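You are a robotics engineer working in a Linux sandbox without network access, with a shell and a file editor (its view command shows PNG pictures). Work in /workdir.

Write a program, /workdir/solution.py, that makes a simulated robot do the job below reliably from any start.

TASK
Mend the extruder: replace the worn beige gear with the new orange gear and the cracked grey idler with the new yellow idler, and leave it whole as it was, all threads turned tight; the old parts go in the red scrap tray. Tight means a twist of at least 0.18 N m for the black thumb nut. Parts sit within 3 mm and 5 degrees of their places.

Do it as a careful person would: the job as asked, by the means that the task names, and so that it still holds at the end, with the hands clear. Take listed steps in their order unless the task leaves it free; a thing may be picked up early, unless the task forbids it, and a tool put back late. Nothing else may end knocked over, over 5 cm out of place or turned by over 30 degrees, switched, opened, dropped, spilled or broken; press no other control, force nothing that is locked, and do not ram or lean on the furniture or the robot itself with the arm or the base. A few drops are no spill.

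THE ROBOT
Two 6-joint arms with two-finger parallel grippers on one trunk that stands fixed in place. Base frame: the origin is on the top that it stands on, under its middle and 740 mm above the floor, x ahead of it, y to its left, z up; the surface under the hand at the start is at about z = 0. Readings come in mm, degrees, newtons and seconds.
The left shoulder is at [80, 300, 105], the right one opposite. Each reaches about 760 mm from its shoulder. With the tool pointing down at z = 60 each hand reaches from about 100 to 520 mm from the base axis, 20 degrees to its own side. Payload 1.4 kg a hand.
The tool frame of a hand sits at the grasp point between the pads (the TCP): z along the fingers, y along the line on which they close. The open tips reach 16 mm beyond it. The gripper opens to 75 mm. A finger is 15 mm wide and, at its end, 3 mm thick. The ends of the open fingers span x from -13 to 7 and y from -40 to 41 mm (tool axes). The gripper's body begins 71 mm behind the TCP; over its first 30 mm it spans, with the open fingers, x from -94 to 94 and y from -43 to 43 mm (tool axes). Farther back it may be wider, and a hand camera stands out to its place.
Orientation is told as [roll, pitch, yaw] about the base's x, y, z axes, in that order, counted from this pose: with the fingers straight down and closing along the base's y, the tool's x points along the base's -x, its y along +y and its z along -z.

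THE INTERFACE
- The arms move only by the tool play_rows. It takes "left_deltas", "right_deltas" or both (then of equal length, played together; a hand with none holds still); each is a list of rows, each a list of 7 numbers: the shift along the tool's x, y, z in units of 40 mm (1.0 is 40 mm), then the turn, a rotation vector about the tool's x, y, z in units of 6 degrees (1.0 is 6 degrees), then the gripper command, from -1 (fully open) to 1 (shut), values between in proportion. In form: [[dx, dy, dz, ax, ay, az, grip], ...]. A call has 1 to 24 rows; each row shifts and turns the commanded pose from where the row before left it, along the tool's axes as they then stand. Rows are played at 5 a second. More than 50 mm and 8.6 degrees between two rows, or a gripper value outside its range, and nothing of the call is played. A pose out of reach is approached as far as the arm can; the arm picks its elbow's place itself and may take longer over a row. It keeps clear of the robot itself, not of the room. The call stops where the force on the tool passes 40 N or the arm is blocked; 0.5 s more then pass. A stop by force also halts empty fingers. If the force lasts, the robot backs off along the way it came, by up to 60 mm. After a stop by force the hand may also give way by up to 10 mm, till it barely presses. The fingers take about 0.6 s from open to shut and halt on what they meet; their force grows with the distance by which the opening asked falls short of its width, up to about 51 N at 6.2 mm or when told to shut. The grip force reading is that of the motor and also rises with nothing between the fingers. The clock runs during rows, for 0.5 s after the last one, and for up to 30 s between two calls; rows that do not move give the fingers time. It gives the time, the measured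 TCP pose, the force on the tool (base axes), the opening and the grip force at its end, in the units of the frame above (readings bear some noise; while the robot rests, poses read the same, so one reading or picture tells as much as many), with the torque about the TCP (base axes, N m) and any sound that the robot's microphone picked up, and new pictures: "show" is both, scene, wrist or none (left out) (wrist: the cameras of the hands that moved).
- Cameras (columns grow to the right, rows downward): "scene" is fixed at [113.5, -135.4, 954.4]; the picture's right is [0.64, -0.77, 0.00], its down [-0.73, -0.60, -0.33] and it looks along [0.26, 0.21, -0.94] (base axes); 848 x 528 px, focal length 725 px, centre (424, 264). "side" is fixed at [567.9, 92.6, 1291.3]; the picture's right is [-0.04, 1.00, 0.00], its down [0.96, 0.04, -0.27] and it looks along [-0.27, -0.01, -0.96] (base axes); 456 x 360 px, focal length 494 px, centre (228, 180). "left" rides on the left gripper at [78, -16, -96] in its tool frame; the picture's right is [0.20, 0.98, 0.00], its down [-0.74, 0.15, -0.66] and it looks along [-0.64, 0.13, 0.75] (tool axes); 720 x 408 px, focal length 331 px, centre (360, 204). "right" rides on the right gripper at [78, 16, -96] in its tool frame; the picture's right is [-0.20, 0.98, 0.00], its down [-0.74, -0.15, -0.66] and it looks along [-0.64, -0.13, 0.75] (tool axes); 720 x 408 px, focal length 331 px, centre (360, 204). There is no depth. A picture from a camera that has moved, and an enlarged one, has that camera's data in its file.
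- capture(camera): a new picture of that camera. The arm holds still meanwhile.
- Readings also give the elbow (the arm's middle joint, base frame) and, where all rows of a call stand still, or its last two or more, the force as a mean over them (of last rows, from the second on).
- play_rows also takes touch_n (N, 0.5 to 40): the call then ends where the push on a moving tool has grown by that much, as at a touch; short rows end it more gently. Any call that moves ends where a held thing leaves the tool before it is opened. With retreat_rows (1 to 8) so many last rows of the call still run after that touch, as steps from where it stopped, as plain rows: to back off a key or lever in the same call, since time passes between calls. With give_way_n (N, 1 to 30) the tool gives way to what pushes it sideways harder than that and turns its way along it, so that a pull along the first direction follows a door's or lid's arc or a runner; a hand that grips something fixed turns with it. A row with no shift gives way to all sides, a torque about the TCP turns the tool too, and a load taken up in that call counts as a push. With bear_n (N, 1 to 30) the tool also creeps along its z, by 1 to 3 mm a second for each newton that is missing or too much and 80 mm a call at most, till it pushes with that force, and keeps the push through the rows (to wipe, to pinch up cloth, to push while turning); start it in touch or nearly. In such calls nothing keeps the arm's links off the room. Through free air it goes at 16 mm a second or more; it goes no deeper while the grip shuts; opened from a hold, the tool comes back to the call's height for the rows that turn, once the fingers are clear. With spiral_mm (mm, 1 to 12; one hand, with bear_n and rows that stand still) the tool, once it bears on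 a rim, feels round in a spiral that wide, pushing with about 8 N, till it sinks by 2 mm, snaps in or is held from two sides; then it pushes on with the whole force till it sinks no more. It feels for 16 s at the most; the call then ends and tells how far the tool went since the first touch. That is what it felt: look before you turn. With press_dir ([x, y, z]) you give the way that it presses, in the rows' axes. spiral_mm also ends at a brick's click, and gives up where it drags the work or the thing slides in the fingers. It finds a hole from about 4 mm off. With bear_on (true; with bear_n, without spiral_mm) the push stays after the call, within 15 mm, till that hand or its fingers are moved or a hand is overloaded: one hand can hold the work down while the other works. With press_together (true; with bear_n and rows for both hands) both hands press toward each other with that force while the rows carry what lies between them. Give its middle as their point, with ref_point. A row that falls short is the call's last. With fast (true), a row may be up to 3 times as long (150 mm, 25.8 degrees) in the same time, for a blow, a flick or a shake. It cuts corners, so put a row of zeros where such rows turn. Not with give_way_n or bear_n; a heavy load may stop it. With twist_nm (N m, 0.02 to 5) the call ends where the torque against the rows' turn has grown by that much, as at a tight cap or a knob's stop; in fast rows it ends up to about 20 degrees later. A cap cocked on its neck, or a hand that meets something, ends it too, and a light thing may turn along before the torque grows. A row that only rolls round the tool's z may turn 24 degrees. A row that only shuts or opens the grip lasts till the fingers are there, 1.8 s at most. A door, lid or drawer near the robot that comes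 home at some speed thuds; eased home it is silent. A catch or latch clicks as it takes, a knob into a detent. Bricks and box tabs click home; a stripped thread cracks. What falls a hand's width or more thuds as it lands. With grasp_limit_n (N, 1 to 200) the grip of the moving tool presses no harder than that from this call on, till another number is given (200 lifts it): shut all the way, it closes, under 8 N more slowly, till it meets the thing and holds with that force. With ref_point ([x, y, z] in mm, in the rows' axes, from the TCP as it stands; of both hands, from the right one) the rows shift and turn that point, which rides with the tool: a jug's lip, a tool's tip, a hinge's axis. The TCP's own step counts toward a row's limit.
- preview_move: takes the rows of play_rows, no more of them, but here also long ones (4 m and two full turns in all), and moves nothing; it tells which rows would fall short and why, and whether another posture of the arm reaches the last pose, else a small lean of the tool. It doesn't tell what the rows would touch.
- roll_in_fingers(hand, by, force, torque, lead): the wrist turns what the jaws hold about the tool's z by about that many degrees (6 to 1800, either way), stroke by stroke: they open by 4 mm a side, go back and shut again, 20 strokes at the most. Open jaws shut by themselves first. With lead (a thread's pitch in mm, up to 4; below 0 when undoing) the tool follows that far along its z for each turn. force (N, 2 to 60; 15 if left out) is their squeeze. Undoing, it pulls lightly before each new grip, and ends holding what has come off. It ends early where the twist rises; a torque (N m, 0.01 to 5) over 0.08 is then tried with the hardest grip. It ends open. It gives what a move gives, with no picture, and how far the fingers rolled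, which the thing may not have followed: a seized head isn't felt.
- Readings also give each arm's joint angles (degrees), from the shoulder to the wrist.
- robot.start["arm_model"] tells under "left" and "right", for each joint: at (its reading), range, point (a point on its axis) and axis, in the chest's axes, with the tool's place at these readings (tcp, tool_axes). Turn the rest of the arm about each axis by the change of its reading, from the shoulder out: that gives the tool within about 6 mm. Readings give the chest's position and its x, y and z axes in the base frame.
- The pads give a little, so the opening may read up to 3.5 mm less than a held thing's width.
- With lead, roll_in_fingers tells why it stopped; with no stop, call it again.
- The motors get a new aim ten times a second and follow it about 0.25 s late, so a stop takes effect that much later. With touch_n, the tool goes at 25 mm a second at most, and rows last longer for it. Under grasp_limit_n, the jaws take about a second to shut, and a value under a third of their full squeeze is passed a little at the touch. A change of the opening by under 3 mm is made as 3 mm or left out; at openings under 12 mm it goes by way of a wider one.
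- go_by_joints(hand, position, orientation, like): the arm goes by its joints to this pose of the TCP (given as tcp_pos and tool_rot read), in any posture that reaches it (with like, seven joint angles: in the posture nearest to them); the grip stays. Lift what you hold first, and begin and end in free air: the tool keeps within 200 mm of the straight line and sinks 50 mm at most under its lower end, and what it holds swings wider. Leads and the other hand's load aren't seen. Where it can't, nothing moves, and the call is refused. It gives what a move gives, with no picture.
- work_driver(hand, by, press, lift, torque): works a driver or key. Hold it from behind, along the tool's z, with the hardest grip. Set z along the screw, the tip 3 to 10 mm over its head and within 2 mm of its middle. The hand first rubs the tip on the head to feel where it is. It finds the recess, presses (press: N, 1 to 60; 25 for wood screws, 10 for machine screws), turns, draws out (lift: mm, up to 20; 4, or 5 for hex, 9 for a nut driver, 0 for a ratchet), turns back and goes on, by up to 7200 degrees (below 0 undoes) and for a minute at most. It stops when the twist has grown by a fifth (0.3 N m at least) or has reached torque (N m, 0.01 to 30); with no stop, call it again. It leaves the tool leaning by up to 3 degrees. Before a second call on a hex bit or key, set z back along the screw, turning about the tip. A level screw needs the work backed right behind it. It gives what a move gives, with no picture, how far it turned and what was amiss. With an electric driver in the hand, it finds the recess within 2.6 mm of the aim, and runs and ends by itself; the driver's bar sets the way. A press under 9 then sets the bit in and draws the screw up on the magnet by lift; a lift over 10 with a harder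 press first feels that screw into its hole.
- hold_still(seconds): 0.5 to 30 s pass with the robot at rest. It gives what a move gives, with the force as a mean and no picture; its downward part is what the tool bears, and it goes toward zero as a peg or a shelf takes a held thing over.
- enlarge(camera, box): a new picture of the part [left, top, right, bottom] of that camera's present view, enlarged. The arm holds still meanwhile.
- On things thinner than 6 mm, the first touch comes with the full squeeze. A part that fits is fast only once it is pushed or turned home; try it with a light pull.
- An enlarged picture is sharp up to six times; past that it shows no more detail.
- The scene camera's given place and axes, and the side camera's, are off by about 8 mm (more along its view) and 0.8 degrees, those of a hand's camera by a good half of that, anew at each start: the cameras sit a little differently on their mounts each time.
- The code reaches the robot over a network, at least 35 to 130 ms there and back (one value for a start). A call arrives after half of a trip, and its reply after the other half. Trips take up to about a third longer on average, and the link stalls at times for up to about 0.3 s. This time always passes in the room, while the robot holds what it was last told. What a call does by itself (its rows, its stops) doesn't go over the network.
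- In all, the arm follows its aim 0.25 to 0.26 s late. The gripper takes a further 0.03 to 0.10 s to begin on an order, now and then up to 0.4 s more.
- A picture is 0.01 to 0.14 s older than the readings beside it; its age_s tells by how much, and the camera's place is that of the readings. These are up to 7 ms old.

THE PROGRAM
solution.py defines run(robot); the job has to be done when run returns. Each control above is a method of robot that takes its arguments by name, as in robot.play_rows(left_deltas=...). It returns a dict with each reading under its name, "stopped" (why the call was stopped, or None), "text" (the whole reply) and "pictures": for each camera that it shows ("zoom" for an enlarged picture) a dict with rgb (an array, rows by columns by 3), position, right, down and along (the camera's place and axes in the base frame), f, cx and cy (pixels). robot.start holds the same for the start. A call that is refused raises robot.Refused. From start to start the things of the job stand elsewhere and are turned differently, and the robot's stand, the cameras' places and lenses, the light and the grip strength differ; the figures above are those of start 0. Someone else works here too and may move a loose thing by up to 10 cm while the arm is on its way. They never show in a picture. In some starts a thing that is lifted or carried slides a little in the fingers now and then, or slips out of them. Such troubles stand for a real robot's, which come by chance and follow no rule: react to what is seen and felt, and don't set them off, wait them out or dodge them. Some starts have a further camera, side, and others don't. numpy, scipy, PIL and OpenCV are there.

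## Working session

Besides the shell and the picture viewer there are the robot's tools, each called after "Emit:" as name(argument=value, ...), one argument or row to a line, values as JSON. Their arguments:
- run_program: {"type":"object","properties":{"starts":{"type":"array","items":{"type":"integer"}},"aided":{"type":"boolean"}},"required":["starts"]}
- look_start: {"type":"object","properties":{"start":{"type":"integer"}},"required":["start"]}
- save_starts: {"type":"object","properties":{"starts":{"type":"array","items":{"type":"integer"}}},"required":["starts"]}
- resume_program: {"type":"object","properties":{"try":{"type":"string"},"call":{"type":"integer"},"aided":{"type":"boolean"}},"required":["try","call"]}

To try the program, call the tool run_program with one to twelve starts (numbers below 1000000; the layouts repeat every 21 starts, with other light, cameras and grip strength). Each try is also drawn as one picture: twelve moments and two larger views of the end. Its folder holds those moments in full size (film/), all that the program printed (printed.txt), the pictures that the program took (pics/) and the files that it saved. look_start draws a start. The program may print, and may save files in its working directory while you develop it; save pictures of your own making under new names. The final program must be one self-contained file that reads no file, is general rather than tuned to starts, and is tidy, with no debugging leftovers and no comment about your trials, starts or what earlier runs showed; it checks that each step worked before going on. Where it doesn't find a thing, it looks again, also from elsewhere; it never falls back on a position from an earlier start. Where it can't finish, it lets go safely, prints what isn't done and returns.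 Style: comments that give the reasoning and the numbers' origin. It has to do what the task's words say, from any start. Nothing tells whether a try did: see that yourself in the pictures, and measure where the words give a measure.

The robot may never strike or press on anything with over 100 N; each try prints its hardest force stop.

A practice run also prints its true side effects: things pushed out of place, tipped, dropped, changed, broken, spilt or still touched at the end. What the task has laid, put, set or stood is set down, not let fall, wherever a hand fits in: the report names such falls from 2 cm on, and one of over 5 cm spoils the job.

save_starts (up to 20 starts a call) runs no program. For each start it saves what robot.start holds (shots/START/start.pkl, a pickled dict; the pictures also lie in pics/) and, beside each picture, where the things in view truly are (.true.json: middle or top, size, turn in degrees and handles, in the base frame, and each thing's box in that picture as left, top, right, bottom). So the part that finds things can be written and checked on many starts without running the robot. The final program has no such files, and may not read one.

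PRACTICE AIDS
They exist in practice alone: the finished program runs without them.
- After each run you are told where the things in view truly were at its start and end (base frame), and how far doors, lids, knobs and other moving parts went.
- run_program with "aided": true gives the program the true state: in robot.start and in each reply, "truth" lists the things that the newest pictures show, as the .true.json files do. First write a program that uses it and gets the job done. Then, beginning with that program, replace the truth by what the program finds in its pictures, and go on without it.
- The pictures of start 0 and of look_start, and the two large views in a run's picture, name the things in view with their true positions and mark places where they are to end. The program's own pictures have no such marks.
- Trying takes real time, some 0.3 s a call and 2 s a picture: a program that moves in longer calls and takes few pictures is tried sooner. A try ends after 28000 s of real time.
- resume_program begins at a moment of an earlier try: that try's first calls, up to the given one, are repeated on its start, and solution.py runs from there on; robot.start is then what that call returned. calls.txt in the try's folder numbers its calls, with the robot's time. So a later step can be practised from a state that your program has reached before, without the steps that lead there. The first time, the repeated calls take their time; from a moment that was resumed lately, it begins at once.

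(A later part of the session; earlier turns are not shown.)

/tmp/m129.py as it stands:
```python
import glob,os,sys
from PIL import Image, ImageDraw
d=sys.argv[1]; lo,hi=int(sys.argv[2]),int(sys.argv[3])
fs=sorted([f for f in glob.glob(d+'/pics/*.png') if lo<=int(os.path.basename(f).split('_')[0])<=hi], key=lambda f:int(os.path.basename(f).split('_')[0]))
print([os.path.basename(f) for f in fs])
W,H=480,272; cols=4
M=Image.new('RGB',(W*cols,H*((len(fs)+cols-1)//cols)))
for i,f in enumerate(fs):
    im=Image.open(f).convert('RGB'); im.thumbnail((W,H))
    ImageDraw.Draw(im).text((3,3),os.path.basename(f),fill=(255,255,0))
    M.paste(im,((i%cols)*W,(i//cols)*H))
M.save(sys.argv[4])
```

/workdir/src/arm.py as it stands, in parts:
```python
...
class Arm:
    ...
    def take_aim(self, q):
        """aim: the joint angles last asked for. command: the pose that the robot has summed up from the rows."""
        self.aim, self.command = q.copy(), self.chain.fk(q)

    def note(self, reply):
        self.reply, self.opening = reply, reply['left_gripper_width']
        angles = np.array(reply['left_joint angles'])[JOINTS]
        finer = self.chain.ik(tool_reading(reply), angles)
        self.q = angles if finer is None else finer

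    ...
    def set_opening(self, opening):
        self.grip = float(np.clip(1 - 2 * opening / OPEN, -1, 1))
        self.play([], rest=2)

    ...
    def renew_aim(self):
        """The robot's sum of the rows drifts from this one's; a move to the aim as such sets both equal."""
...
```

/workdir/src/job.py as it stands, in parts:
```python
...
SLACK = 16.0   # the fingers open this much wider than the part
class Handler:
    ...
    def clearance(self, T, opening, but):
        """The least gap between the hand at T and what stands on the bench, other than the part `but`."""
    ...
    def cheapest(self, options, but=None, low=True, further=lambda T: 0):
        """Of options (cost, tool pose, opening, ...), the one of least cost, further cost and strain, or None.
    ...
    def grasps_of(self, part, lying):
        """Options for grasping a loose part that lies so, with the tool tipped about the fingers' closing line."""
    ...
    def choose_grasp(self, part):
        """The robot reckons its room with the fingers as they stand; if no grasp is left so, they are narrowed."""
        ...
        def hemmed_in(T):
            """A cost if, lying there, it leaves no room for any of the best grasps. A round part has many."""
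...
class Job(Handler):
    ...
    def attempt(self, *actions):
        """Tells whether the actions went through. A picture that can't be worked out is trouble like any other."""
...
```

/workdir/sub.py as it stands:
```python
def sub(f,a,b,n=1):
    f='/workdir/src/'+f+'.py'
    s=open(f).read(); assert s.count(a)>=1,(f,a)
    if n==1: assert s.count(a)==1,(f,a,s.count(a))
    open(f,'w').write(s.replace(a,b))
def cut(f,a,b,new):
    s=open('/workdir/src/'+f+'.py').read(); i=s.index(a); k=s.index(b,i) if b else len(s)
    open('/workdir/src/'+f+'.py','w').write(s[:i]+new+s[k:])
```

```bash
cd /workdir && sed -n 135,375p src/bench.py && cat src/exp.py src/dbg.py build.py
```

```text
    def assembly(self, but=None):
        return Shape((FRAME, (0, 0, 0)), *[(part.solids, part.seat[:3, 3]) for part in self.stack if part is not but])

    def others(self, look, but):
        """What may stand before or behind the thing `but`, in the camera's axes."""
        scene = [(look.hand, inv(self.mount))]
        if self.held and self.held is not but:
            scene.append((self.held.shape, inv(self.mount) @ self.in_hand))
        if but is not None and self.extruder is not None:
            scene.append((self.assembly(but), inv(self.camera(look)) @ self.extruder))
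        return scene

    def fit(self, look, part, guess, spread):
        """Fits a part, or with None the extruder. Poses are in the room's axes."""
        shape, camera = part.shape if part else self.assembly(), self.camera(look)
        others = self.others(look, part)
        sights = [(view, shape, others) for view in look.views]
        if part and part.toothed and len(sights) > 1:
            sights[1] = (look.views[1], part.toothed, others)
            fits = [Fit(sights, inv(camera) @ guess @ spin(phase * TOOTH / 4), [*spread[:5], TOOTH / 6])
                    for phase in (0, -1, 1, 2)]
            fit = max(fits, key=lambda f: f.quality)
        else:
            fit = Fit(sights, inv(camera) @ guess, spread, None if part else self.PIVOT)
        fit.match, fit.area = colour_match(look.views[0], shape, fit.pose, part.colour if part else TEAL, others)
        shown(look, part, shape, fit, others)  # DEV
        fit.pose = camera @ fit.pose
        return fit

    def fit_loose(self, look, part, guess, spread):
        """What has fallen may be upside down. Only its holes, its hub or its neck show that."""
        fit = self.fit(look, part, guess, spread)
        if not part.tumbled:
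            return fit
        over = self.fit(look, part, fit.pose @ part.turned_over, spread)
        fit = max(fit, self.fit(look, part, over.pose @ part.turned_over, spread), key=lambda f: f.quality)
        if part.pin_holes:
            return over if self.holes_belie(look, part, fit.pose) else fit
        # The share of edges found would favour the side that has fewer, so it is those found less those missed.
        return over if (over.quality - 0.5) * over.samples > (fit.quality - 0.47) * fit.samples else fit

    def holes_belie(self, look, part, T):
        """Do the pins' holes show that the part is the other way up? Only its underside is countersunk to a radius of
        4.5 mm. That rim has a contrast of 0.1 or more from near by, and the plain top one of 0.02 at most."""
        view, seen = look.views[-1], inv(self.camera(look)) @ T
        faces_top = seen[:3, 2] @ apply(seen, part.shape.middle) < 0
        contrasts = []
        for middle in part.pin_holes:
            at = (seen if faces_top else seen @ part.turned_over) @ pose(middle)
            p = at[:3, 3]
            hidden = first_hit(self.others(look, part), p[None] / p[2], 4.0)[0][0] < p[2]
            if view.holds(view.project(p), 6 * view.f / p[2]) and unit(p) @ at[:3, 2] < -0.5 and not hidden:
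                contrasts.append(ring_contrast(view, at, 4.5))
        say('  holes', faces_top, np.array(contrasts))  # DEV
        return bool(contrasts) and (np.mean(contrasts) > 0.045) == faces_top

    # --- calibration

    def calibrate_camera(self):
        """The camera sits up to 9 mm off its told place; the open fingers show where it is."""
        look = self.look()
        fit = Fit([(look.views[0], look.hand, [])], inv(self.mount), [5, 4, 5, 0.25, 0.25, 0.25], self.mount[:3, 3])
        say('mount', nudge_between(inv(self.mount), fit.pose, self.mount[:3, 3]), fit.quality)  # DEV
        if fit.quality > 0.6:
            self.mount = inv(fit.pose)
        return fit.quality > 0.6

    def learn(self, look, fit):
        """The extruder is screwed down level, so each sight of it tells of the joints' errors (Kalman filter)."""
        seen = inv(self.camera(look)) @ fit.pose
        if self.extruder is None:
            self.extruder = levelled(fit.pose)
            self.extruder[2, 3] = 0
            # Standard deviations of the joints' errors (2 to 6 degrees in all), the sags and the extruder's pose.
            self.doubt = np.diag(np.array([1, 2, 2, 2, 2, 2, 0.7, 0.7, 40, 40, 2, 0.2, 0.2, 15]) ** 2)

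        def expected(x):
            camera = self.arm.tool_at(look.q, self.arm.error + x[:8]) @ self.mount
            return nudge_between(seen, inv(camera) @ nudged(self.extruder, x[8:]), self.PIVOT)

        x = np.zeros(14)
        for _ in range(2):
            miss = expected(x)
            J = np.array([expected(x + 0.01 * e) - miss for e in np.eye(14)]).T * 100
            # Besides the picture's noise there is about 0.25 degrees of play in each joint.
            noise = np.linalg.inv(fit.information + 1e-3 * np.eye(6)) + 0.25 ** 2 * J[:, :6] @ J[:, :6].T
            noise += np.diag([0.7, 0.7, 0.7, 0.3, 0.3, 0.3]) ** 2
            gain = self.doubt @ J.T @ np.linalg.inv(J @ self.doubt @ J.T + noise)
            x = gain @ (J @ x - miss)
        say('  learn', expected(np.zeros(14)), '->', self.arm.error + x[:8], self.extruder[:3, 3])  # DEV
        self.arm.error += x[:8]
        self.extruder = nudged(self.extruder, x[8:])
        self.doubt = (np.eye(14) - gain @ J) @ self.doubt
        return self.camera(look) @ seen

    def see_extruder(self, look, spread=(3, 3, 3, 0.8, 0.8, 0.8)):
        """The extruder's pose as it shows from here, which is what counts for a move from here."""
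        for widen in (1, 3):
            fit = self.fit(look, None, self.extruder, widen * np.array(spread))
            if fit.quality > 0.4 and fit.samples > 45:
                return self.learn(look, fit)
        return None

    def see_seated(self, look, part, extruder):
        """A part's pose on the stud or the pins, which leave it free to stay high; None if it isn't there."""
        spread = [0.5, 0.5, 2, 1, 1, 0.01 if part.is_round else 1]
        fits = [self.fit(look, part, extruder @ raised(part.seat, height), spread) for height in (0, 4, 8)]
        fit = max(fits, key=lambda f: f.quality)
        return fit.pose if fit.quality > 0.45 and (fit.match > 0.5 or part.colour in (GREY, BEIGE)) else None

    def see_tray_beside(self, look, T):
        """The room between the tray's walls and a part near them is only known if one picture shows both."""
        tray = self.tray
        if tray.pose is not None and np.linalg.norm((tray.pose - T)[:2, 3]) < 130:
            score, fit = self.detect(look, tray, near=True)
            say('tray beside', score, tray.pose[:3, 3], fit and fit.pose[:3, 3], fit and tilt_of(fit.pose))  # DEV
            if score > 0.4:
                tray.pose = lying_flat(fit.pose, 7)

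    def is_bare(self, look, points):
        """Is all that shows of the table under these points, and 4 mm round them, bare mat?"""
        view, p = look.views[0], np.concatenate([points * [1, 1, 0] + 4 * way for way in (X, Y, -X, -Y)])
        p = apply(inv(self.camera(look)), p)
        p = p[view.holds(view.project(p))]
        p = p[np.isinf(first_hit(self.others(look, None), p / p[:, 2:], 4.0)[0])]
        return (view.colour_at(view.project(p)) != MAT).sum() <= 0.02 * len(p)

    # --- finding things

    def guesses(self, look, part, patches, blob):
        """Poses in which a part (None: the extruder) would make that blob, the likeliest first."""
        view, camera, shape = look.views[0], self.camera(look), part.shape if part else self.assembly()
        corners, tumbled = np.array([blob.min(0), blob.max(0)]), part and part.tumbled

        def at_height(uv, height):
            ray = camera[:3, :3] @ view.rays(uv)
            return camera[:3, 3] + ray * (height - camera[2, 3]) / min(ray[2], -0.05)

        # What has fallen may lie any way up, and on the extruder's deck or on its parts as well.
        tilts = [0 * X]
        if tumbled and part.is_round:
            tilts = [tilt * X for tilt in sorted({30, 60, 90, *part.rests})]
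        elif tumbled:
            tilts += [tilt * axis for tilt in (30, 60, 90) for axis in (X, -X, Y, -Y)]
        floors = [4] + [floor for floor in (55, 80) if tumbled
                        and np.linalg.norm((at_height(blob.mean(0), floor) - self.extruder[:3, 3])[:2]) < 90]
        ranked = []
        for floor, tilt, yaw in product(floors, tilts, range(0, 360, 15)):
            if yaw and part and part.is_round and not tilt.any():
                continue
            T = spin(yaw) @ pose(R=rotvec(tilt)) @ pose(-shape.middle)
            height = floor - apply(T, shape.points)[:, 2].min()
            shift = patches.overlap(shape, inv(camera) @ pose(at_height(blob.mean(0), height)) @ T, corners)[1]
            T = pose(at_height(blob.mean(0) + shift, height)) @ T
            ranked.append((patches.overlap(shape, inv(camera) @ T, corners)[0], T))
        return [(T, corners) for share, T in sorted(ranked, key=lambda r: -r[0])[:16 if tumbled else 4] if share > 0.3]

    def likelihood(self, look, part, T, near):
        """A weight for a match. What has fallen could pass for many a corner of something else, so it counts most
        where it shows whole, lies as it can on a flat top, and covers what was bare mat rather than a leaflet."""
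        view, seen = look.views[0], inv(self.camera(look)) @ T
        if part is None:   # the leaflet has drawings of the extruder, but only the thing itself has mat round its foot
            around = apply(seen, box(MAT, (-62, 62), (-90, 70), (0, 1)).edges[:, 0])
            return min(0.4 + 2 * (view.colour_at(view.project(around)) == MAT).mean(), 1.0)
        weight = 1.0 if near else 0.8 ** sum(np.linalg.norm((T[:3, 3] - spot)[:2]) < 25 for spot in part.not_at)
        if part.tumbled:
            points = apply(T, part.shape.points)
            weight *= view.holds(view.project(apply(seen, part.shape.points))).mean() ** 2
            leans = min(abs(tilt_of(T) - rest) for rest in part.rests) > 20 or 58 < np.ptp(points[:, 2]) < 95
            weight *= (0.75 if leans else 1) * (0.85 + 0.15 * (self.from_map(self.room, points) > 0).mean())
            weight *= 1 - 0.5 * (self.from_map(self.leaflets, points) < 0).mean()
        return weight

    def detect(self, look, part, near=False):
        """The best match for a part (None: the extruder) in the picture, or only near where it was: (score, fit)."""
        view, camera = look.views[0], self.camera(look)
        shape, colour = (part.shape, part.colour) if part else (self.assembly(), TEAL)
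        loose = [(p.shape, inv(camera) @ p.pose) for p in self.parts if p is not part and p.pose is not None]
        patches = Patches(view, colour, self.others(look, part) + loose)
        size = np.prod(np.ptp(shape.points, axis=0)[:2])
        if part is self.cover and part.tumbled:   # on edge less of it shows, and that in its own shade
            size *= 0.6
            patches.unclear += view.colours == BLACK
        guesses = [(part.pose, np.zeros((0, 2)))] if near else []
        for blob in patches.blobs():
            ray = camera[:3, :3] @ view.rays(blob.mean(0))
            depth = (shape.middle[2] - camera[2, 3]) / min(ray[2], -0.05)
            middle = camera[:3, 3] + depth * ray
            # A blob has to be of about the part's size, if half hidden or merged with its like, and within reach.
            if (0.15 < len(blob) * (depth / view.f) ** 2 / size < 3
                    and np.linalg.norm(middle - self.arm.chain.base) < 620
                    and (not near or np.linalg.norm((middle - part.pose[:3, 3])[:2]) < 200)
                    and (not part or self.from_map(self.off_mat, middle) < 120)):   # the floor may have any colour
                guesses += self.guesses(look, part, patches, blob)
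        found = []
        for T, corners in guesses:
            fit = self.fit(look, part, T, [7, 7, 10, 12, 12, 8] if part else [7, 7, 10, 3, 3, 8])
            seen = inv(camera) @ fit.pose
            in_view = min(1, fit.area * (apply(seen, shape.middle)[2] / view.f) ** 2 / (0.3 * size))
            score = fit.quality * patches.overlap(shape, seen, corners)[0] * in_view
            found.append((score * self.likelihood(look, part, fit.pose, near), fit))
        return max(found, key=lambda f: f[0], default=(0, None))

    # --- the map

    def laid_flat(self, look):
        """The colour that the picture shows for each cell of the map, or -1."""
        view, p = look.views[0], apply(inv(self.camera(look)), self.cells)
        shows = view.holds(view.project(p)) & (p[..., 2] > 50)
        shows[shows] = np.isinf(first_hit(self.others(look, None), p[shows] / p[shows][:, 2:], 3.0)[0])
        return np.where(shows, view.colour_at(view.project(p)).astype(int), -1)

    def draw_map(self, looks):
        """From a survey: how far each spot is from anything but bare mat, from the leaflets, and outside the mat."""
        def distance(mask):
            return cv2.distanceTransform(mask.astype(np.uint8), cv2.DIST_L2, 5) * self.CELL

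        def larger_than(mask, area):
            labels = cv2.connectedComponents(mask.astype(np.uint8))[1]
            return (labels > 0) & (np.bincount(labels.ravel())[labels] * self.CELL ** 2 > area)

        colours = np.array([self.laid_flat(look) for look in looks])
        votes = np.select([colours == MAT, colours >= 0], [1.5, -1]).sum(0)
        self.votes = np.where(votes == 0, self.votes, votes)
        bare = cv2.medianBlur((self.votes > 0).astype(np.uint8), 3)
        for colour in colours:
            # Paper is a pale patch that, with its drawings filled in, is larger than any pale thing that lies flat.
            pale = closed(larger_than(closed(np.isin(colour, (WHITE, BEIGE)), 3), 5000), 25)
            pale &= ~np.isin(colour, (MAT, WOOD, RED)) & (bare == 0)
            self.paper |= larger_than(opened(closed(pale, 3), 7), 35000)
        self.room = distance(bare)
        self.off_mat = distance(cv2.fillConvexPoly(0 * bare, cv2.convexHull(cv2.findNonZero(bare)), 1) == 0)
        self.leaflets = distance(~self.paper) - distance(self.paper)

    def from_map(self, table, points):
        cells = np.clip(np.round((points[..., :2] - self.CORNER) / self.CELL).astype(int), 0, np.array(self.CELLS) - 1)
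        return table[cells[..., 0], cells[..., 1]]
_restore=restore
def restore(job):
    job=_restore(job); count=[0]; b=job.bench
    job.attempt(job.recover)
    _step=job.step
    def step():
        count[0]+=1
        if count[0]>1: raise SystemExit
        _step()
    job.step=step
    return job
import pickle, time
np.set_printoptions(suppress=True,precision=2,linewidth=200)
_LOG=open('log.txt','w'); _N=[0]; QUIET=[False]
def _f(a): return f'{a:.2f}' if isinstance(a,(float,np.floating)) else str(a)
def say(*a):
    print(*map(_f,a),file=_LOG,flush=True)
def extra(reply):
    return ' | '.join(l for l in reply['text'].split('\n') if l and not l.startswith(('time','left_','right_','chest','left j','right j','truth','picture')))[:700]
def keep(bench,look):
    _N[0]+=1; look.n=_N[0]
    say('LOOK',look.n,'t',bench.arm.reply.get('time'),'tcp',bench.arm.tool[:3,3])
    pickle.dump(dict(views=[(v.rgb.astype(np.uint8),v.f,v.centre,v.mat) for v in look.views],q=look.q,opening=bench.arm.opening,camera=bench.camera(look),mount=bench.mount,
        extruder=bench.extruder,stack=[p.name for p in bench.stack],held=bench.held and bench.held.name,in_hand=bench.in_hand,poses={p.name:p.pose for p in bench.parts},error=bench.arm.error.copy()),open(f'look{look.n:03d}.pkl','wb'))
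def shown(look,part,shape,fit,others):
    if QUIET[0]: return
    say('  fit',getattr(look,'n',0),part.name if part else 'extruder',f'q {fit.quality:.2f} n {fit.samples:.0f} match {fit.match:.2f} area {fit.area:.0f}',nudge_between(fit.guess,fit.pose,fit.pivot))
    best=look.__dict__.setdefault('best',{}); k=part.name if part else 'extruder'
    if k not in best or fit.quality>best[k][0]: best[k]=(fit.quality,fit.pose)
    pickle.dump(best,open(f'fits{getattr(look,"n",0):03d}.pkl','wb'))
import os, copy
class Counted:
    def __init__(s,robot,n): s.r=robot; s.n=n; s.start=robot.start; s.Refused=robot.Refused
    def __getattr__(s,name):
        f=getattr(s.r,name)
        def g(**k):
            j=_JOB[0]
            if not j.arm.holding: _CARRIED[0]=0
            if name=='play_rows' and DROPS and j.arm.holding and j.bench.held.name==DROPS[0][0] and not j.arm.reply.get('dropped'):
                rows=k['left_deltas']; _CARRIED[0]+=len(rows)
                if _CARRIED[0]>=DROPS[0][1]:
                    rows=[list(r) for r in rows[:max(len(rows)-(_CARRIED[0]-DROPS[0][1])+2,1)]]
                    g_=1-2*min(j.arm.opening+10,75)/75
                    if len(DROPS[0])>2:
                        r=f(left_deltas=rows); s.n+=1; a=copy.copy(j.arm); a.note(r); a.take_aim(a.q); j.arm.holding=False
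                        a.play([np.array([a.q[0],-15,110,80,90,0])]); a.play([np.array([0,-15,110,80,90,DROPS[0][2]]),np.array([0,-15,110,80,175,DROPS[0][2]]),np.array([0,10,130,40,175,DROPS[0][2]])])
                        j.arm.holding=True; rows=[[0]*6+[g_]]; back=a
                    else: back=None
                    for r in rows[-3:]: r[6]=g_
                    f(left_deltas=rows+[[0]*6+[g_]]*2*(len(rows)<22)); r=f(left_deltas=[[0]*6+[1]]*3); s.n+=2
                    say('DROPPED',DROPS.pop(0),'tcp',j.arm.tool_at(np.array(r['left_joint angles'])[JOINTS])[:3,3]); _CARRIED[0]=0
                    if back:
                        j.arm.holding=back.holding=False; back.grip=1; back.play([np.array([0,-15,110,80,175,0]),np.array([0,-15,110,80,90,0])]); r=back.reply; j.arm.holding=True
                    r['stopped']='left the tool'; return r
            r=f(**k); s.n+=1
            for t in r.get('truth') or []:
                if any(w in t['name'] for w in ('gear','idler','cover','black thumb')) and t.get('tilt'): say('  truth',t['name'],t.get('centre'),t.get('yaw'),t.get('tilt'))
            return r
        return g
def checkpoint(job):
    n=job.robot.n; b=job.bench; a=job.arm
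    names=lambda ps:[p.name for p in ps]
    d=dict(n=n,N=_N[0],job={k:v for k,v in job.__dict__.items() if isinstance(v,(int,float,bool,np.ndarray,tuple))},
           arm={k:v for k,v in a.__dict__.items() if k not in('robot','chain','reply')},reply={k:v for k,v in a.reply.items() if k!='pictures'},chain=a.chain.__dict__,
           bench={k:v for k,v in b.__dict__.items() if isinstance(v,(np.ndarray,type(None),int,float)) and k not in('held','fallen')},fallen=names(b.fallen),
           stack=names(b.stack),held=b.held and b.held.name,parts={p.name:{k:v for k,v in p.__dict__.items() if k in('pose','astray','seat','tumbled','not_at','laid')} for p in b.parts+[b.tray]})
    pickle.dump(d,open(f'ck{n}.pkl','wb')); say('CHECKPOINT call',n,'t',a.reply.get('time'),'stack',d['stack'],'held',d['held'],'real',time.time()-_T0)
_T0=time.time()
RESUME=None
DROPS=[]
RANDOM=0
_JOB=[None]; _CARRIED=[0]
def restore(job):
    robot=job.robot; n=0; _JOB[0]=job
    if RESUME:
        d=pickle.load(open(RESUME,'rb')); n=d['n']; _N[0]=d['N']; b=job.bench
        job.__dict__.update(d['job']); job.arm.__dict__.update(d['arm']); job.arm.reply=d['reply']; b.__dict__.update(d['bench'])
        by={p.name:p for p in b.parts+[b.tray]}
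        for k,v in d['parts'].items(): by[k].__dict__.update(v)
        b.stack=[by[k] for k in d['stack']]; b.held=d['held'] and by[d['held']]; f=d.get('fallen') or []; b.fallen=[by[k] for k in ([f] if isinstance(f,str) else f)]
        if b.off_mat is None: b.off_mat=0*b.room; b.votes=1.0*(b.room>0); b.paper=b.leaflets<0
    if RANDOM:
        rng=np.random.default_rng(int(abs(robot.start['left_tcp_pos'][0])*10+abs(robot.start['left_tcp_pos'][2])*1000)+RANDOM)
        order=['thumb nut','cover','old idler','old gear','new gear','new idler','cover','thumb nut']
        DROPS[:]=[(order[k],int(rng.integers(14,55))) for k in sorted(rng.choice(7,4,replace=False))]
        if 50<=RANDOM<100: DROPS[:]=[(order[k],int(r+rng.integers(1,12))) for k,r in enumerate((9,11,13,20))]
        if RANDOM>=100: DROPS[:]=[(order[k],24,int(rng.integers(-100,100))) for k in (2,3,4,5,6)]
        say('PLAN',DROPS)
    job.robot=job.arm.robot=job.bench.robot=Counted(robot,n)
    if RESUME and job.bench.held and not job.arm.holding: job.attempt(job.recover)
    return job
_run=run
def run(robot):
    if RESUME:
        class P:
            start=pickle.load(open(os.path.dirname(RESUME)+'/start.pkl','rb')); Refused=robot.Refused
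            def __getattr__(s,k): return getattr(robot,k)
        r=P()
    else: r=robot
    pickle.dump(dict(r.start),open('start.pkl','wb'))
    _run(r)
import sys,re
final='final' in sys.argv
resume=[a for a in sys.argv[1:] if a.endswith('.pkl')]
out=[]
for n in ['head','geo','shapes','see','parts','arm','bench','job']+([] if final else ['dbg'])+[a for a in sys.argv[1:] if a!='final' and a not in resume]:
    for l in open(f'/workdir/src/{n}.py'):
        if l.rstrip().endswith('# DEV') and (final or l.startswith('from ')): continue
        if resume and l.startswith('RESUME=None'): l=f"RESUME='/workdir/runs/{resume[0]}'\n"
        out.append(l)
open('/workdir/solution.py','w').write(''.join(out))
```

```bash
cd /workdir && cat src/arm.py
```

```text
from parts import *  # DEV


# ------------------------------------------------------------------------------------------------
# The left arm. All moves are planned in joint angles, where its friction and its errors live.
# ------------------------------------------------------------------------------------------------

class Trouble(Exception):
    """A step didn't come out as it should; it may be tried again."""


class Slipped(Trouble):
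    """The part has left the fingers."""


JOINTS = [0, 1, 3, 4, 5, 6]   # the third of the seven angles that are read is always zero
OPEN = 75.0
ROW_UNITS = np.array([40.0, 40, 40, 6, 6, 6])   # mm and degrees for a row's 1.0


def tool_reading(reply):
    R = Rotation.from_euler('xyz', reply['left_tool_rot'], degrees=True).as_matrix()
    return pose(reply['left_tcp_pos'], R @ DOWN)


def drawn_in(q, far=False, higher=False):
    """The same bearing and turn of the wrist, with the hand 265 mm (far in: 125) from the arm's foot,
    and about 180 mm (higher: 260) over the table."""
    shoulder, elbow = (-30, 115) if far else (5, 85)
    return np.array([q[0], shoulder - 5 * higher, elbow - 15 * higher, 85, 90, q[5]])


class Chain:
    """Kinematics by the joint axes that the robot tells."""

    def __init__(self, start):
        model, chest = start['arm_model']['left'], np.array(start['chest position'])
        self.at = np.array(model['at'])[JOINTS]
        self.low, self.high = np.array(model['range'])[JOINTS].T
        self.points, self.axes = np.array(model['point'])[JOINTS] + chest, unit(np.array(model['axis'])[JOINTS])
        self.tool = pose(model['tcp'] + chest, Rotation.from_matrix(np.array(model['tool_axes']).T).as_matrix())
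        self.base = self.points[0] * [1, 1, 0]

    def frames(self, q):
        T, points, axes = np.eye(4), [], []
        for p, a, angle in zip(self.points, self.axes, q - self.at):
            points.append(apply(T, p))
            axes.append(T[:3, :3] @ a)
            R = rotvec(a * angle)
            T = T @ pose(p - R @ p, R)
        return T @ self.tool, np.array(points), np.array(axes)

    def fk(self, q):
        return self.frames(q)[0]

    def bearing(self, points):
        return np.degrees(np.arctan2(*(points - self.base).T[1::-1]))

    def wrist(self, T, points):
        """About the last joint's angle, for a tool that is turned like T and stands at these points."""
        return wrapped(yaw_of(T @ pose(R=DOWN)) - self.bearing(points))

    def ik(self, T, q=None):
        if q is None:   # begin with the elbow up and the arm pointing at the place
            q = [-self.bearing(T[:3, 3]), 15, 80, 75, 90, self.wrist(T, T[:3, 3])]
        q = np.array(q, float)
        for _ in range(30):
            now, points, axes = self.frames(q)
            miss = np.r_[T[:3, 3] - now[:3, 3], turn_of(T @ inv(now))]
            if np.abs(miss).max() < 0.003:
                q[5] = wrapped(q[5])
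                return q
            J = np.vstack([np.radians(np.cross(axes, now[:3, 3] - points)).T, axes.T])
            step = np.linalg.solve(J.T @ J + 1e-4 * np.eye(6), J.T @ miss)
            q += step * min(1.0, 20 / np.abs(step).max())
        return None

    def leaning_ik(self, T, q=None):
        """High up or far out the tool can't point straight down; it then leans outward as much as it must.
        Near the arm's foot it swings about the wrist for that, which keeps the wrist off the first joint's axis."""
        out = (T[:3, 3] - self.base) * [1, 1, 0]
        axis, swing = np.cross(unit(out), Z), unit(out) * np.interp(np.linalg.norm(out), (140, 210), (3.3, 0))
        for lean in range(0, 60, 2):
            found = self.ik(pose(T[:3, 3] + swing * lean, rotvec(axis * lean) @ T[:3, :3]), q)
            if found is not None and found[3] < self.high[3] - 1 and found[2] > 20:
                return found
        raise Trouble('a place is out of reach')

    def margin(self, q):
        return -99.0 if q is None else min((q - self.low).min(), (self.high - q).min())


class Arm:
    # Each joint trails its aim by up to a degree. An approach that always turns the joints the same
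    # way (that of a descent) and ends slowly leaves the same lag each time, so it can be allowed for.
    BACK = np.array([1.5, 1.5, 2.5, -2.5, 1.5, 1.5])
    FRICTION = np.array([0.5, 0.5, 0.9, 0.6, 0.55, 0.55])
    RAMP = [1, 1, 0.8, 0.6, 0.4, 0.3, 0.2, 0.1, 0]

    def __init__(self, robot):
        self.robot, self.chain = robot, Chain(robot.start)
        self.error = np.zeros(8)   # what the six joints truly differ from their readings, and two sags
        self.lag = np.sign(self.BACK) * self.FRICTION
        self.grip, self.holding = -1.0, False
        self.overhang = 0.0        # how far from the TCP a held part reaches
        self.note(robot.start)
        self.take_aim(self.q)

    def take_aim(self, q):
        """aim: the joint angles last asked for. command: the pose that the robot has summed up from the rows."""
        self.aim, self.command = q.copy(), self.chain.fk(q)

    def note(self, reply):
        self.reply, self.opening = reply, reply['left_gripper_width']
        angles = np.array(reply['left_joint angles'])[JOINTS]
        finer = self.chain.ik(tool_reading(reply), angles)
        self.q = angles if finer is None else finer

    def deviation(self, q, error):
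        """Shoulder and elbow sag in proportion to how far out from them the wrist is."""
        points = self.chain.frames(q)[1]
        levers = np.linalg.norm((points[3] - points[1:3])[:, :2], axis=1) / 250 - 0.8
        return error[:6] + np.r_[0, error[6:8] * levers, 0, 0, 0]

    def tool_at(self, q, error=None):
        return self.chain.fk(q + self.deviation(q, self.error if error is None else error))

    @property
    def tool(self):
        return self.tool_at(self.q)

    @property
    def dangling(self):
        return self.holding and self.overhang > 80

    @property
    def travel_height(self):
        """A held part then passes 25 mm over the stud. A long one that is held by its end may hang 70 mm lower."""
        return 155 + 70 * self.dangling

    def joints_for(self, T, near=None):
        q = self.chain.ik(T, near)
        return None if q is None else q - self.deviation(q, self.error)

    def reach(self, T):
        q = self.chain.leaning_ik(T)
        return q - self.deviation(q, self.error)

    def meets_body(self, aims):
        """Asks the robot at which of these aims (counted from 1) its own body would stop the arm; 0 for none."""
        poses = [self.command] + [self.chain.fk(np.clip(q, self.chain.low + 2, self.chain.high - 2)) for q in aims]
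        rows = [[*nudge_between(A, B) / ROW_UNITS, self.grip] for A, B in zip(poses, poses[1:])]
        met = re.search(r'row (\d+): the arm would meet', self.robot.preview_move(left_deltas=rows)['text'])
        if met: say('  preview', poses[int(met[1])][:3, 3], met[0], 'of', len(aims))  # DEV
        return int(met[1]) if met else 0

    def nearness_to_body(self, T):
        """Checks the swing (11 aims), the way down to a pose and the room round it.
        Gives a cost, or inf where the arm would meet the body or have to change its posture on the way down."""
        top = (self.travel_height - T[2, 3]) * Z
        trials = [(np.inf, shift) for shift in (top, top / 2, -25 * T[:3, 2], -3 * Z)]
        trials += [(cost, gap * way - 3 * Z) for cost, gap in ((6, 8), (2, 22)) for way in (-X, Y, -Y)]
        try:
            ends = [self.reach(pose(shift) @ T) for _, shift in trials]
        except Trouble:
            return np.inf
        if np.abs(np.diff(ends[:4], axis=0)).max() > 50:
            return np.inf
        swing = np.linspace(*self.ends_of_swing(ends[0]), 10)
        met = self.meets_body([*swing, (swing[-1] + ends[0]) / 2, *ends])
        return trials[max(met - 12, 0)][0] if met else 0

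    def play(self, aims, rest=1):
        """Runs through the aims, in rows of up to 38 mm and 7.7 degrees (5 of any but the last joint), and rests."""
        rows = []
        for aim in aims:
            aim = np.clip(aim, self.chain.low + 1, self.chain.high - 1)
            path = [self.chain.fk(q) for q in np.linspace(self.aim, aim, 7)]
            sixths = np.array([nudge_between(A, B) for A, B in zip(path, path[1:])]).reshape(6, 2, 3)
            count = max(6 * (np.linalg.norm(sixths, axis=2) / [38, 7.7]).max(), np.abs(aim - self.aim)[:5].max() / 5)
            for q in np.linspace(self.aim, aim, int(count) + 2)[1:]:
                # The robot drops a row's finest digits; what is rounded off here goes into the next row.
                step = np.round(nudge_between(self.command, self.chain.fk(q)) / ROW_UNITS * 500) / 500
                rows.append([*step, self.grip])
                self.aim, self.command = q, nudged(self.command, step * ROW_UNITS)
        self.send(rows + [[0] * 6 + [self.grip]] * rest)

    def roll(self, angle, pace=15.0, **options):
        """Turns about the tool's own axis, anticlockwise as seen from above, by `pace` degrees a row."""
        count = int(np.ceil(abs(angle) / pace))
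        turn = round(-angle / count / 6, 3)
        for _ in range(count):
            self.command = self.command @ spin(6 * turn)
            self.aim = self.chain.ik(self.command, self.aim)
        return self.send([[0, 0, 0, 0, 0, turn, self.grip]] * count + [[0] * 6 + [self.grip]], **options)

    def send(self, rows, **options):
        for first in range(0, len(rows), 24):
            try:
                reply = self.robot.play_rows(left_deltas=rows[first:first + 24], **options)
            except self.robot.Refused as refusal:
                self.take_aim(self.q)
                self.renew_aim()
                raise Trouble(f'a move was refused ({refusal})')
            self.note(reply)
            say('  play', len(rows), self.q - self.aim, reply['left_force'], reply['left_ft_torque'][2], self.opening, reply['stopped'], extra(reply))  # DEV
            why = reply['stopped'] or ('out of reach' if 'out of reach' in reply['text'] else '')
            if why:
                self.take_aim(self.q)   # the robot has set its aim to about where it is
            if self.holding and (self.opening < 6 or 'left the tool' in why):
                self.holding = False
                raise Slipped('it slipped out of the fingers')
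            if why and not (options and 'torque' in why):
                raise Trouble(f'the arm was stopped ({why})')
            if why:
                return True
        return False

    def set_opening(self, opening):
        self.grip = float(np.clip(1 - 2 * opening / OPEN, -1, 1))
        self.play([], rest=2)

    def shift(self, shift, step=4.0):
        """Straight on from the present aim."""
        shares = np.linspace(0, 1, int(np.linalg.norm(shift) / step) + 2)[1:]
        self.play([self.chain.leaning_ik(pose(share * shift) @ self.command, self.aim) for share in shares])

    def renew_aim(self):
        """The robot's sum of the rows drifts from this one's; a move to the aim as such sets both equal."""
        q = np.clip(self.aim, self.chain.low + 2, self.chain.high - 2)
        T = self.chain.fk(q)
        angles = Rotation.from_matrix(T[:3, :3] @ DOWN).as_euler('xyz', degrees=True)
        try:
            self.note(self.robot.go_by_joints(hand='left', position=T[:3, 3].tolist(), orientation=angles.tolist(),
                                              like=np.insert(q, 2, 0).tolist()))
        except self.robot.Refused as e:  # DEV
            say('  resync refused', e)  # DEV
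            return  # DEV
        except self.robot.Refused:
            return   # too near something for such a move; the next one makes up for it
        say('  resync', self.q - q, self.reply['stopped'], extra(self.reply))  # DEV
        self.take_aim(q)

    def way_up(self, height, aside):
        """That step aside and straight up, or as far as the arm can keep to that line and on by the joints."""
        aims = []
        try:
            for h in np.linspace(0, height, int(height / 15) + 2)[0 if aside.any() else 1:]:
                aims.append(self.chain.leaning_ik(pose(aside + h * Z) @ self.command, self.aim))
        except Trouble:
            aims.append(drawn_in(self.aim, higher=self.dangling))
        return aims

    def rise(self):
        """Up to the travelling height. Where the robot's body is in the way, the hand steps aside first."""
        height = self.travel_height - self.tool[2, 3]
        if height < 10:
            return
        straight = self.way_up(height, 0 * X)
        detours = (self.way_up(height, gap * spin(angle)[:3, 0])
                   for gap, angle in product((15, 30, 50), (0, 45, -45, 90, -90)))
        free = (aims for aims in detours if not self.meets_body(aims))
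        self.play(next(free, straight) if self.meets_body(straight) else straight)
        self.renew_aim()

    def ends_of_swing(self, q):
        """An arm that is stretched out would sweep into the leaflets, so it is drawn in for a swing.
        With the first joint past 80 degrees, the hand has to come far in to clear the robot's mast."""
        by_mast, higher = max(self.aim[0], q[0]) > 80, self.dangling
        return [drawn_in(a, by_mast, higher) if by_mast or higher or a[1] > 15 else a for a in (self.aim, q)]

    def swing(self, q):
        """To joint angles high over the table."""
        self.rise()
        self.play([*self.ends_of_swing(q), q] if abs(q[0] - self.aim[0]) > 12 else [q])

    def travel(self, T):
        """To the pose, from straight above."""
        height = max(self.travel_height - T[2, 3], 0)
        self.swing(self.reach(raised(T, height)))
        steps = np.linspace(height, 0, int(height / 15) + 2)[1:]
        self.play([self.reach(raised(T, h)) + self.lag for h in steps if h > 18])

    def settle_within(self, T, slack, tries=5):
        """Joints stick and slip by chance, so the approach is made again till it comes out close enough."""
        for _ in range(tries):
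            self.settle(T)
            if self.is_at(T, slack):
                break

    def is_at(self, T, slack):
        miss = nudge_between(T, self.tool)
        say('  miss', miss)  # DEV
        return np.linalg.norm(miss[:2]) < slack and abs(miss[2]) < 4 and np.abs(miss[3:]).max() < 1.5 * slack

    def settle(self, T, onward=None):
        """The slow approach to a pose from 20 mm higher up. With onward, it runs on by that shift."""
        q = self.reach(T)
        if self.chain.margin(q) < -4:
            raise Trouble('a place is beyond the range of a joint')
        aims = [q + self.lag - share * self.BACK for share in self.RAMP]
        if onward is not None:
            shares = np.linspace(0, 1, int(np.linalg.norm(onward) / 2.5) + 2)[1:]
            aims += [self.reach(pose(share * onward) @ T) + self.lag for share in shares]
        self.play(aims)
        # Friction leaves the tool up to 10 mm off its aim, and laying a part down adds a few.
        if np.linalg.norm((self.chain.fk(self.q) - self.command)[:3, 3]) > 22:
            self.play([self.q])
            raise Trouble('the hand is held up by something')
        if onward is None and np.abs(q - self.q).max() < 2:
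            self.lag += 0.6 * (q - self.q)
```

```bash
cd /workdir
python3 - <<'E'
from sub import sub
sub('job',"""    def cheapest(self, options, but=None, low=True, further=lambda T: 0):""","""    def cheapest(self, options, but=None, low=True, further=lambda T, opening: 0):""")
sub('job',"""                total += further(option[1])
""","""                total += further(option[1], option[2])
""")
sub('job',"""        def hemmed_in(T):""","""        def hemmed_in(T, _):""")
sub('job',"""        options = list(self.grasps_of(part, part.pose))
        choice = self.cheapest(options, part)
        openings""","""        def catches_more(T, opening):
            \"\"\"As they shut, the fingers must not catch anything along with the part, such as the tray's wall.\"\"\"
            return np.inf if any(self.clearance(T, opening - share * SLACK, part) < -3 for share in (0.5, 1)) else 0

        options = list(self.grasps_of(part, part.pose))
        choice = self.cheapest(options, part, further=catches_more)
        openings""")
sub('job',"""            opening = openings.pop()
            self.arm.set_opening(opening)
            choice = self.cheapest([option for option in options if option[2] == opening], part)
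""","""            narrower = openings.pop()
            self.arm.set_opening(narrower)
            choice = self.cheapest([option for option in options if option[2] == narrower], part, further=catches_more)
""")
E
grep -n "hemmed_in" -A9 src/job.py | head -30; python3 build.py; cat lg4.sh
```

```text
418:        def hemmed_in(T, _):
419-            """A cost if, lying there, it leaves no room for any of the best grasps. A round part has many."""
420-            at = lying_flat(T @ bench.in_hand, 80)
421-            side = round(tilt_of(at) / 90)
422-            if side not in best_grasps:
423-                grasps = [] if part.is_round else sorted(self.grasps_of(part, at), key=lambda g: g[0])
424-                best_grasps[side] = [g for g in grasps[:3] if g[0] < grasps[0][0] + 20]
425-            strains = (self.strain(at @ G, opening, part) for _, _, opening, G, _ in best_grasps[side])
426-            return 0 if part.is_round or any(strain < 8 for strain in strains) else 12
427-
--
442:        choice = self.cheapest(options, part, further=hemmed_in)
443-        if choice is None:
444-            raise Trouble(f'there is no room to lay the {part.name} down')
445-        say('aside', part.name, choice[0], (choice[1] @ bench.in_hand)[:3, 3], yaw_of(choice[1] @ bench.in_hand), 'tilt', tilt_of(choice[1] @ bench.in_hand), 'tool', 180 - tilt_of(choice[1]), len(options))  # DEV
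446-        return choice[1]
447-
448-    def lay_aside(self):
449-        arm, bench = self.arm, self.bench
450-        for _ in range(3):
451-            T = self.free_spot()
grep -E "CHECKPOINT|TROUBLE|^grasp|^aside|down on|in hand|sight|tray beside|grasp miss|width|truth $2" runs/$1/log.txt | awk '/truth/{if ($0==p) next; p=$0; held=$0; next} {if (held) print held; held=""; print}' | cut -c1-140 | head -${3:-70}
```

Emit:
run_program(
  starts=[129],
)

```text
start 129: the program ran to its end; ended at 852 s after 532 calls; force stops 0; side effects: none; picture: runs/077_start129/film.png
truly, at the start (base frame, mm): orange gear middle [164.0, 465.0, 12.0], turned 23.0 degrees; yellow idler middle [370.0, 591.0, 6.0], turned 160.0 degrees; extruder cover middle [280.0, 320.0, 84.0], turned -90.0 degrees; black thumb nut middle [280.0, 330.0, 94.0], turned -90.0 degrees; worn beige gear middle [280.0, 330.0, 67.0], turned -90.0 degrees; cracked grey idler middle [280.0, 355.0, 73.0], turned -90.0 degrees; red scrap tray top [295.0, 172.0, 4.0], turned -90.0 degrees; black terminal plug middle [354.0, -308.0, 18.0], turned -90.0 degrees; motor pinion middle [280.0, 295.0, 60.0], turned to 0.0 degrees (shut 0.0, open 360.0); green terminal plug middle [312.0, -282.0, 18.0], turned -90.0 degrees; orange terminal plug middle [312.0, -334.0, 18.0], turned -90.0 degrees; plug holder middle [290.0, -308.0, 8.0], turned -90.0 degrees; grey relay middle [268.0, -282.0, 23.0], turned -90.0 degrees; memory stick middle [268.0, -334.0, 28.0], turned -90.0 degrees; extruder leaflet middle [574.0, 381.0, 133.0], turned -76.0 degrees; red scrap tray middle [295.0, 172.0, 12.0], turned -90.0 degrees
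truly, at the end (base frame, mm): orange gear middle [280.0, 330.0, 67.0], turned -153.0 degrees; yellow idler middle [280.0, 355.0, 73.0], turned -90.0 degrees; extruder cover middle [280.0, 320.0, 84.0], turned -90.0 degrees; black thumb nut middle [280.0, 330.0, 95.0], turned -78.0 degrees; worn beige gear middle [253.0, 170.0, 16.0], turned 5.0 degrees; cracked grey idler middle [316.0, 172.0, 10.0], turned -89.0 degrees; red scrap tray top [295.0, 171.0, 4.0], turned -90.0 degrees; black terminal plug middle [354.0, -308.0, 18.0], turned -90.0 degrees; green terminal plug middle [312.0, -282.0, 18.0], turned -90.0 degrees; orange terminal plug middle [312.0, -334.0, 18.0], turned -90.0 degrees; plug holder middle [290.0, -308.0, 8.0], turned -90.0 degrees; grey relay middle [268.0, -282.0, 23.0], turned -90.0 degrees; memory stick middle [268.0, -334.0, 28.0], turned -90.0 degrees; fan bridge middle [425.0, -130.0, 23.0], turned -90.0 degrees; motor pinion middle [280.0, 295.0, 60.0], turned to 0.0 degrees (shut 0.0, open 360.0); red fuse middle [228.0, -282.0, 16.0], turned -90.0 degrees
truly, parts that move: motor pinion turns from 0 (shut) to 360 (open) degrees: 0 at the start, 0 to 0 on the way, 0 at the end
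Done.
```

```bash
cd /workdir && sh lg4.sh 077_start129 black 30; python3 /tmp/m129.py runs/077_start129 140 215 /tmp/m129b.png
```

```text
sight None 0.83 [272.45 332.31  -6.17] [-1.87  2.65]
sight scrap tray 0.83 [302.02 173.49   4.24] [-0.12  1.34]
sight new gear 0.84 [171.26 467.     0.31] [-2.01  0.72]
sight new idler 0.81 [385.28 591.77  -3.34] [-109.97    1.03]
CHECKPOINT call 37 t 53.30 stack ['old gear', 'old idler', 'cover', 'thumb nut'] held None real 43.12
  in hand thumb nut 0.96 [-2.34  0.26 20.16] [ 0.4  -0.63 -0.  ]
CHECKPOINT call 120 t 222.90 stack ['old gear', 'old idler', 'cover'] held thumb nut real 220.38
aside thumb nut 3.32 [155.  40.   0.] -0.23 tilt 0.00 tool 0.75 28057
CHECKPOINT call 133 t 244.50 stack ['old gear', 'old idler', 'cover'] held None real 242.56
  grasp miss 0.04 [ 0.61 -0.21 -0.04  0.02 -0.11  0.02]
  width 27.20
  in hand cover 0.75 [-8.85 -0.02 16.87] [0.39 0.04 0.08]
CHECKPOINT call 150 t 268.00 stack ['old gear', 'old idler'] held cover real 262.93
aside cover 5.41 [114.84 533.24   5.23] 99.80 tilt 5.00 tool 4.98 8895
CHECKPOINT call 163 t 288.50 stack ['old gear', 'old idler'] held None real 286.56
  grasp miss -0.49 [-0.19 -0.25  0.49  0.05 -0.19 -0.25]
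  width 65.20
  in hand old idler 0.80 [ 0.15  0.06 18.46] [ 0.14 -1.03  0.35]
CHECKPOINT call 180 t 312.80 stack ['old gear'] held old idler real 306.15
down on scrap tray 0.88 [302.41 170.95   3.68] [-0.44  1.39]
down on scrap tray 0.83 [301.69 171.07   3.44] [179.56   0.39]
CHECKPOINT call 204 t 342.10 stack ['old gear'] held None real 338.97
  grasp miss 0.25 [-0.69 -0.16 -0.25  0.17  0.15 -0.  ]
  width 18.80
  in hand old gear 0.70 [ 0.    0.06 28.86] [0.26 0.24 5.28]
CHECKPOINT call 221 t 365.20 stack [] held old gear real 359.23
down on scrap tray 0.82 [302.51 171.08   3.64] [-0.53  1.52]
down on scrap tray 0.77 [299.92 168.68   5.08] [-179.81    0.72]
CHECKPOINT call 248 t 397.70 stack [] held None real 388.57
down on new gear 0.69 [173.09 466.54   2.67] [0.6  1.42]
['148_left.png', '149_zoom.png', '156_left.png', '172_left.png', '173_zoom.png', '181_left.png', '182_zoom.png', '187_left.png', '205_left.png', '206_zoom.png', '214_left.png', '215_zoom.png']
```

View /tmp/m129b.png

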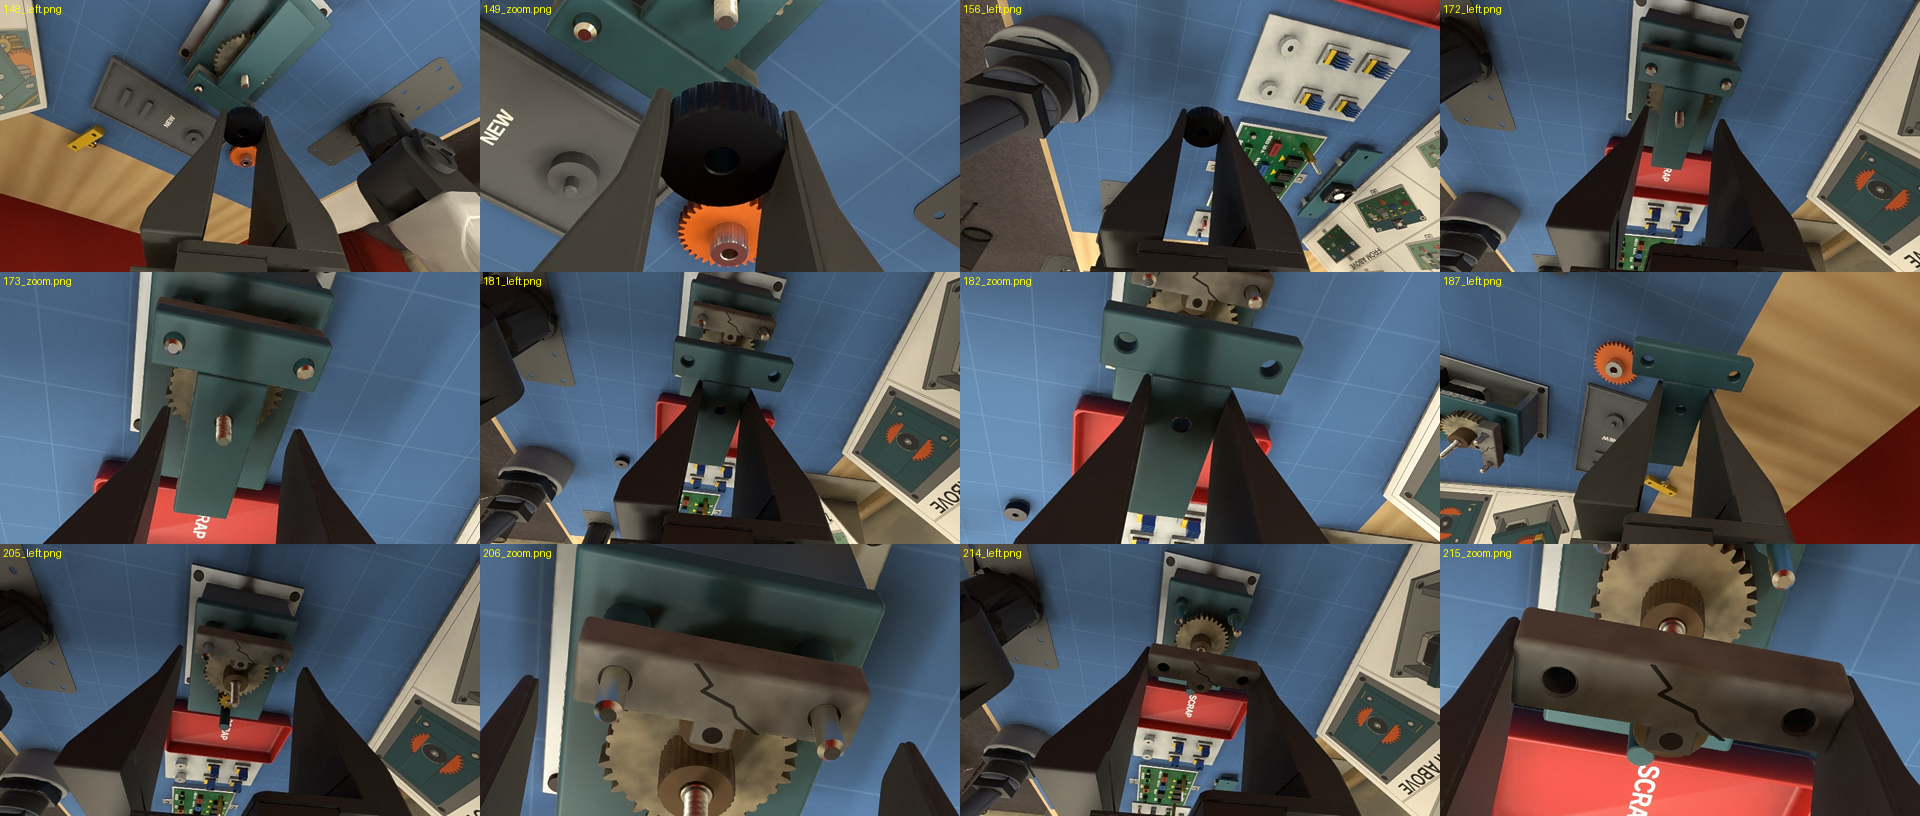

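```bash
cd /workdir && cat > src/exp.py <<'E'
_restore=restore
def restore(job):
    job=_restore(job); count=[0]; b=job.bench; a=job.arm
    a.note(job.robot.hold_still(seconds=.5)); a.take_aim(a.q); a.holding=False; a.renew_aim()
    job.attempt(job.recover)
    return job
E
python3 build.py 077_start129/ck120.pkl exp
```

```text
(no output)
```

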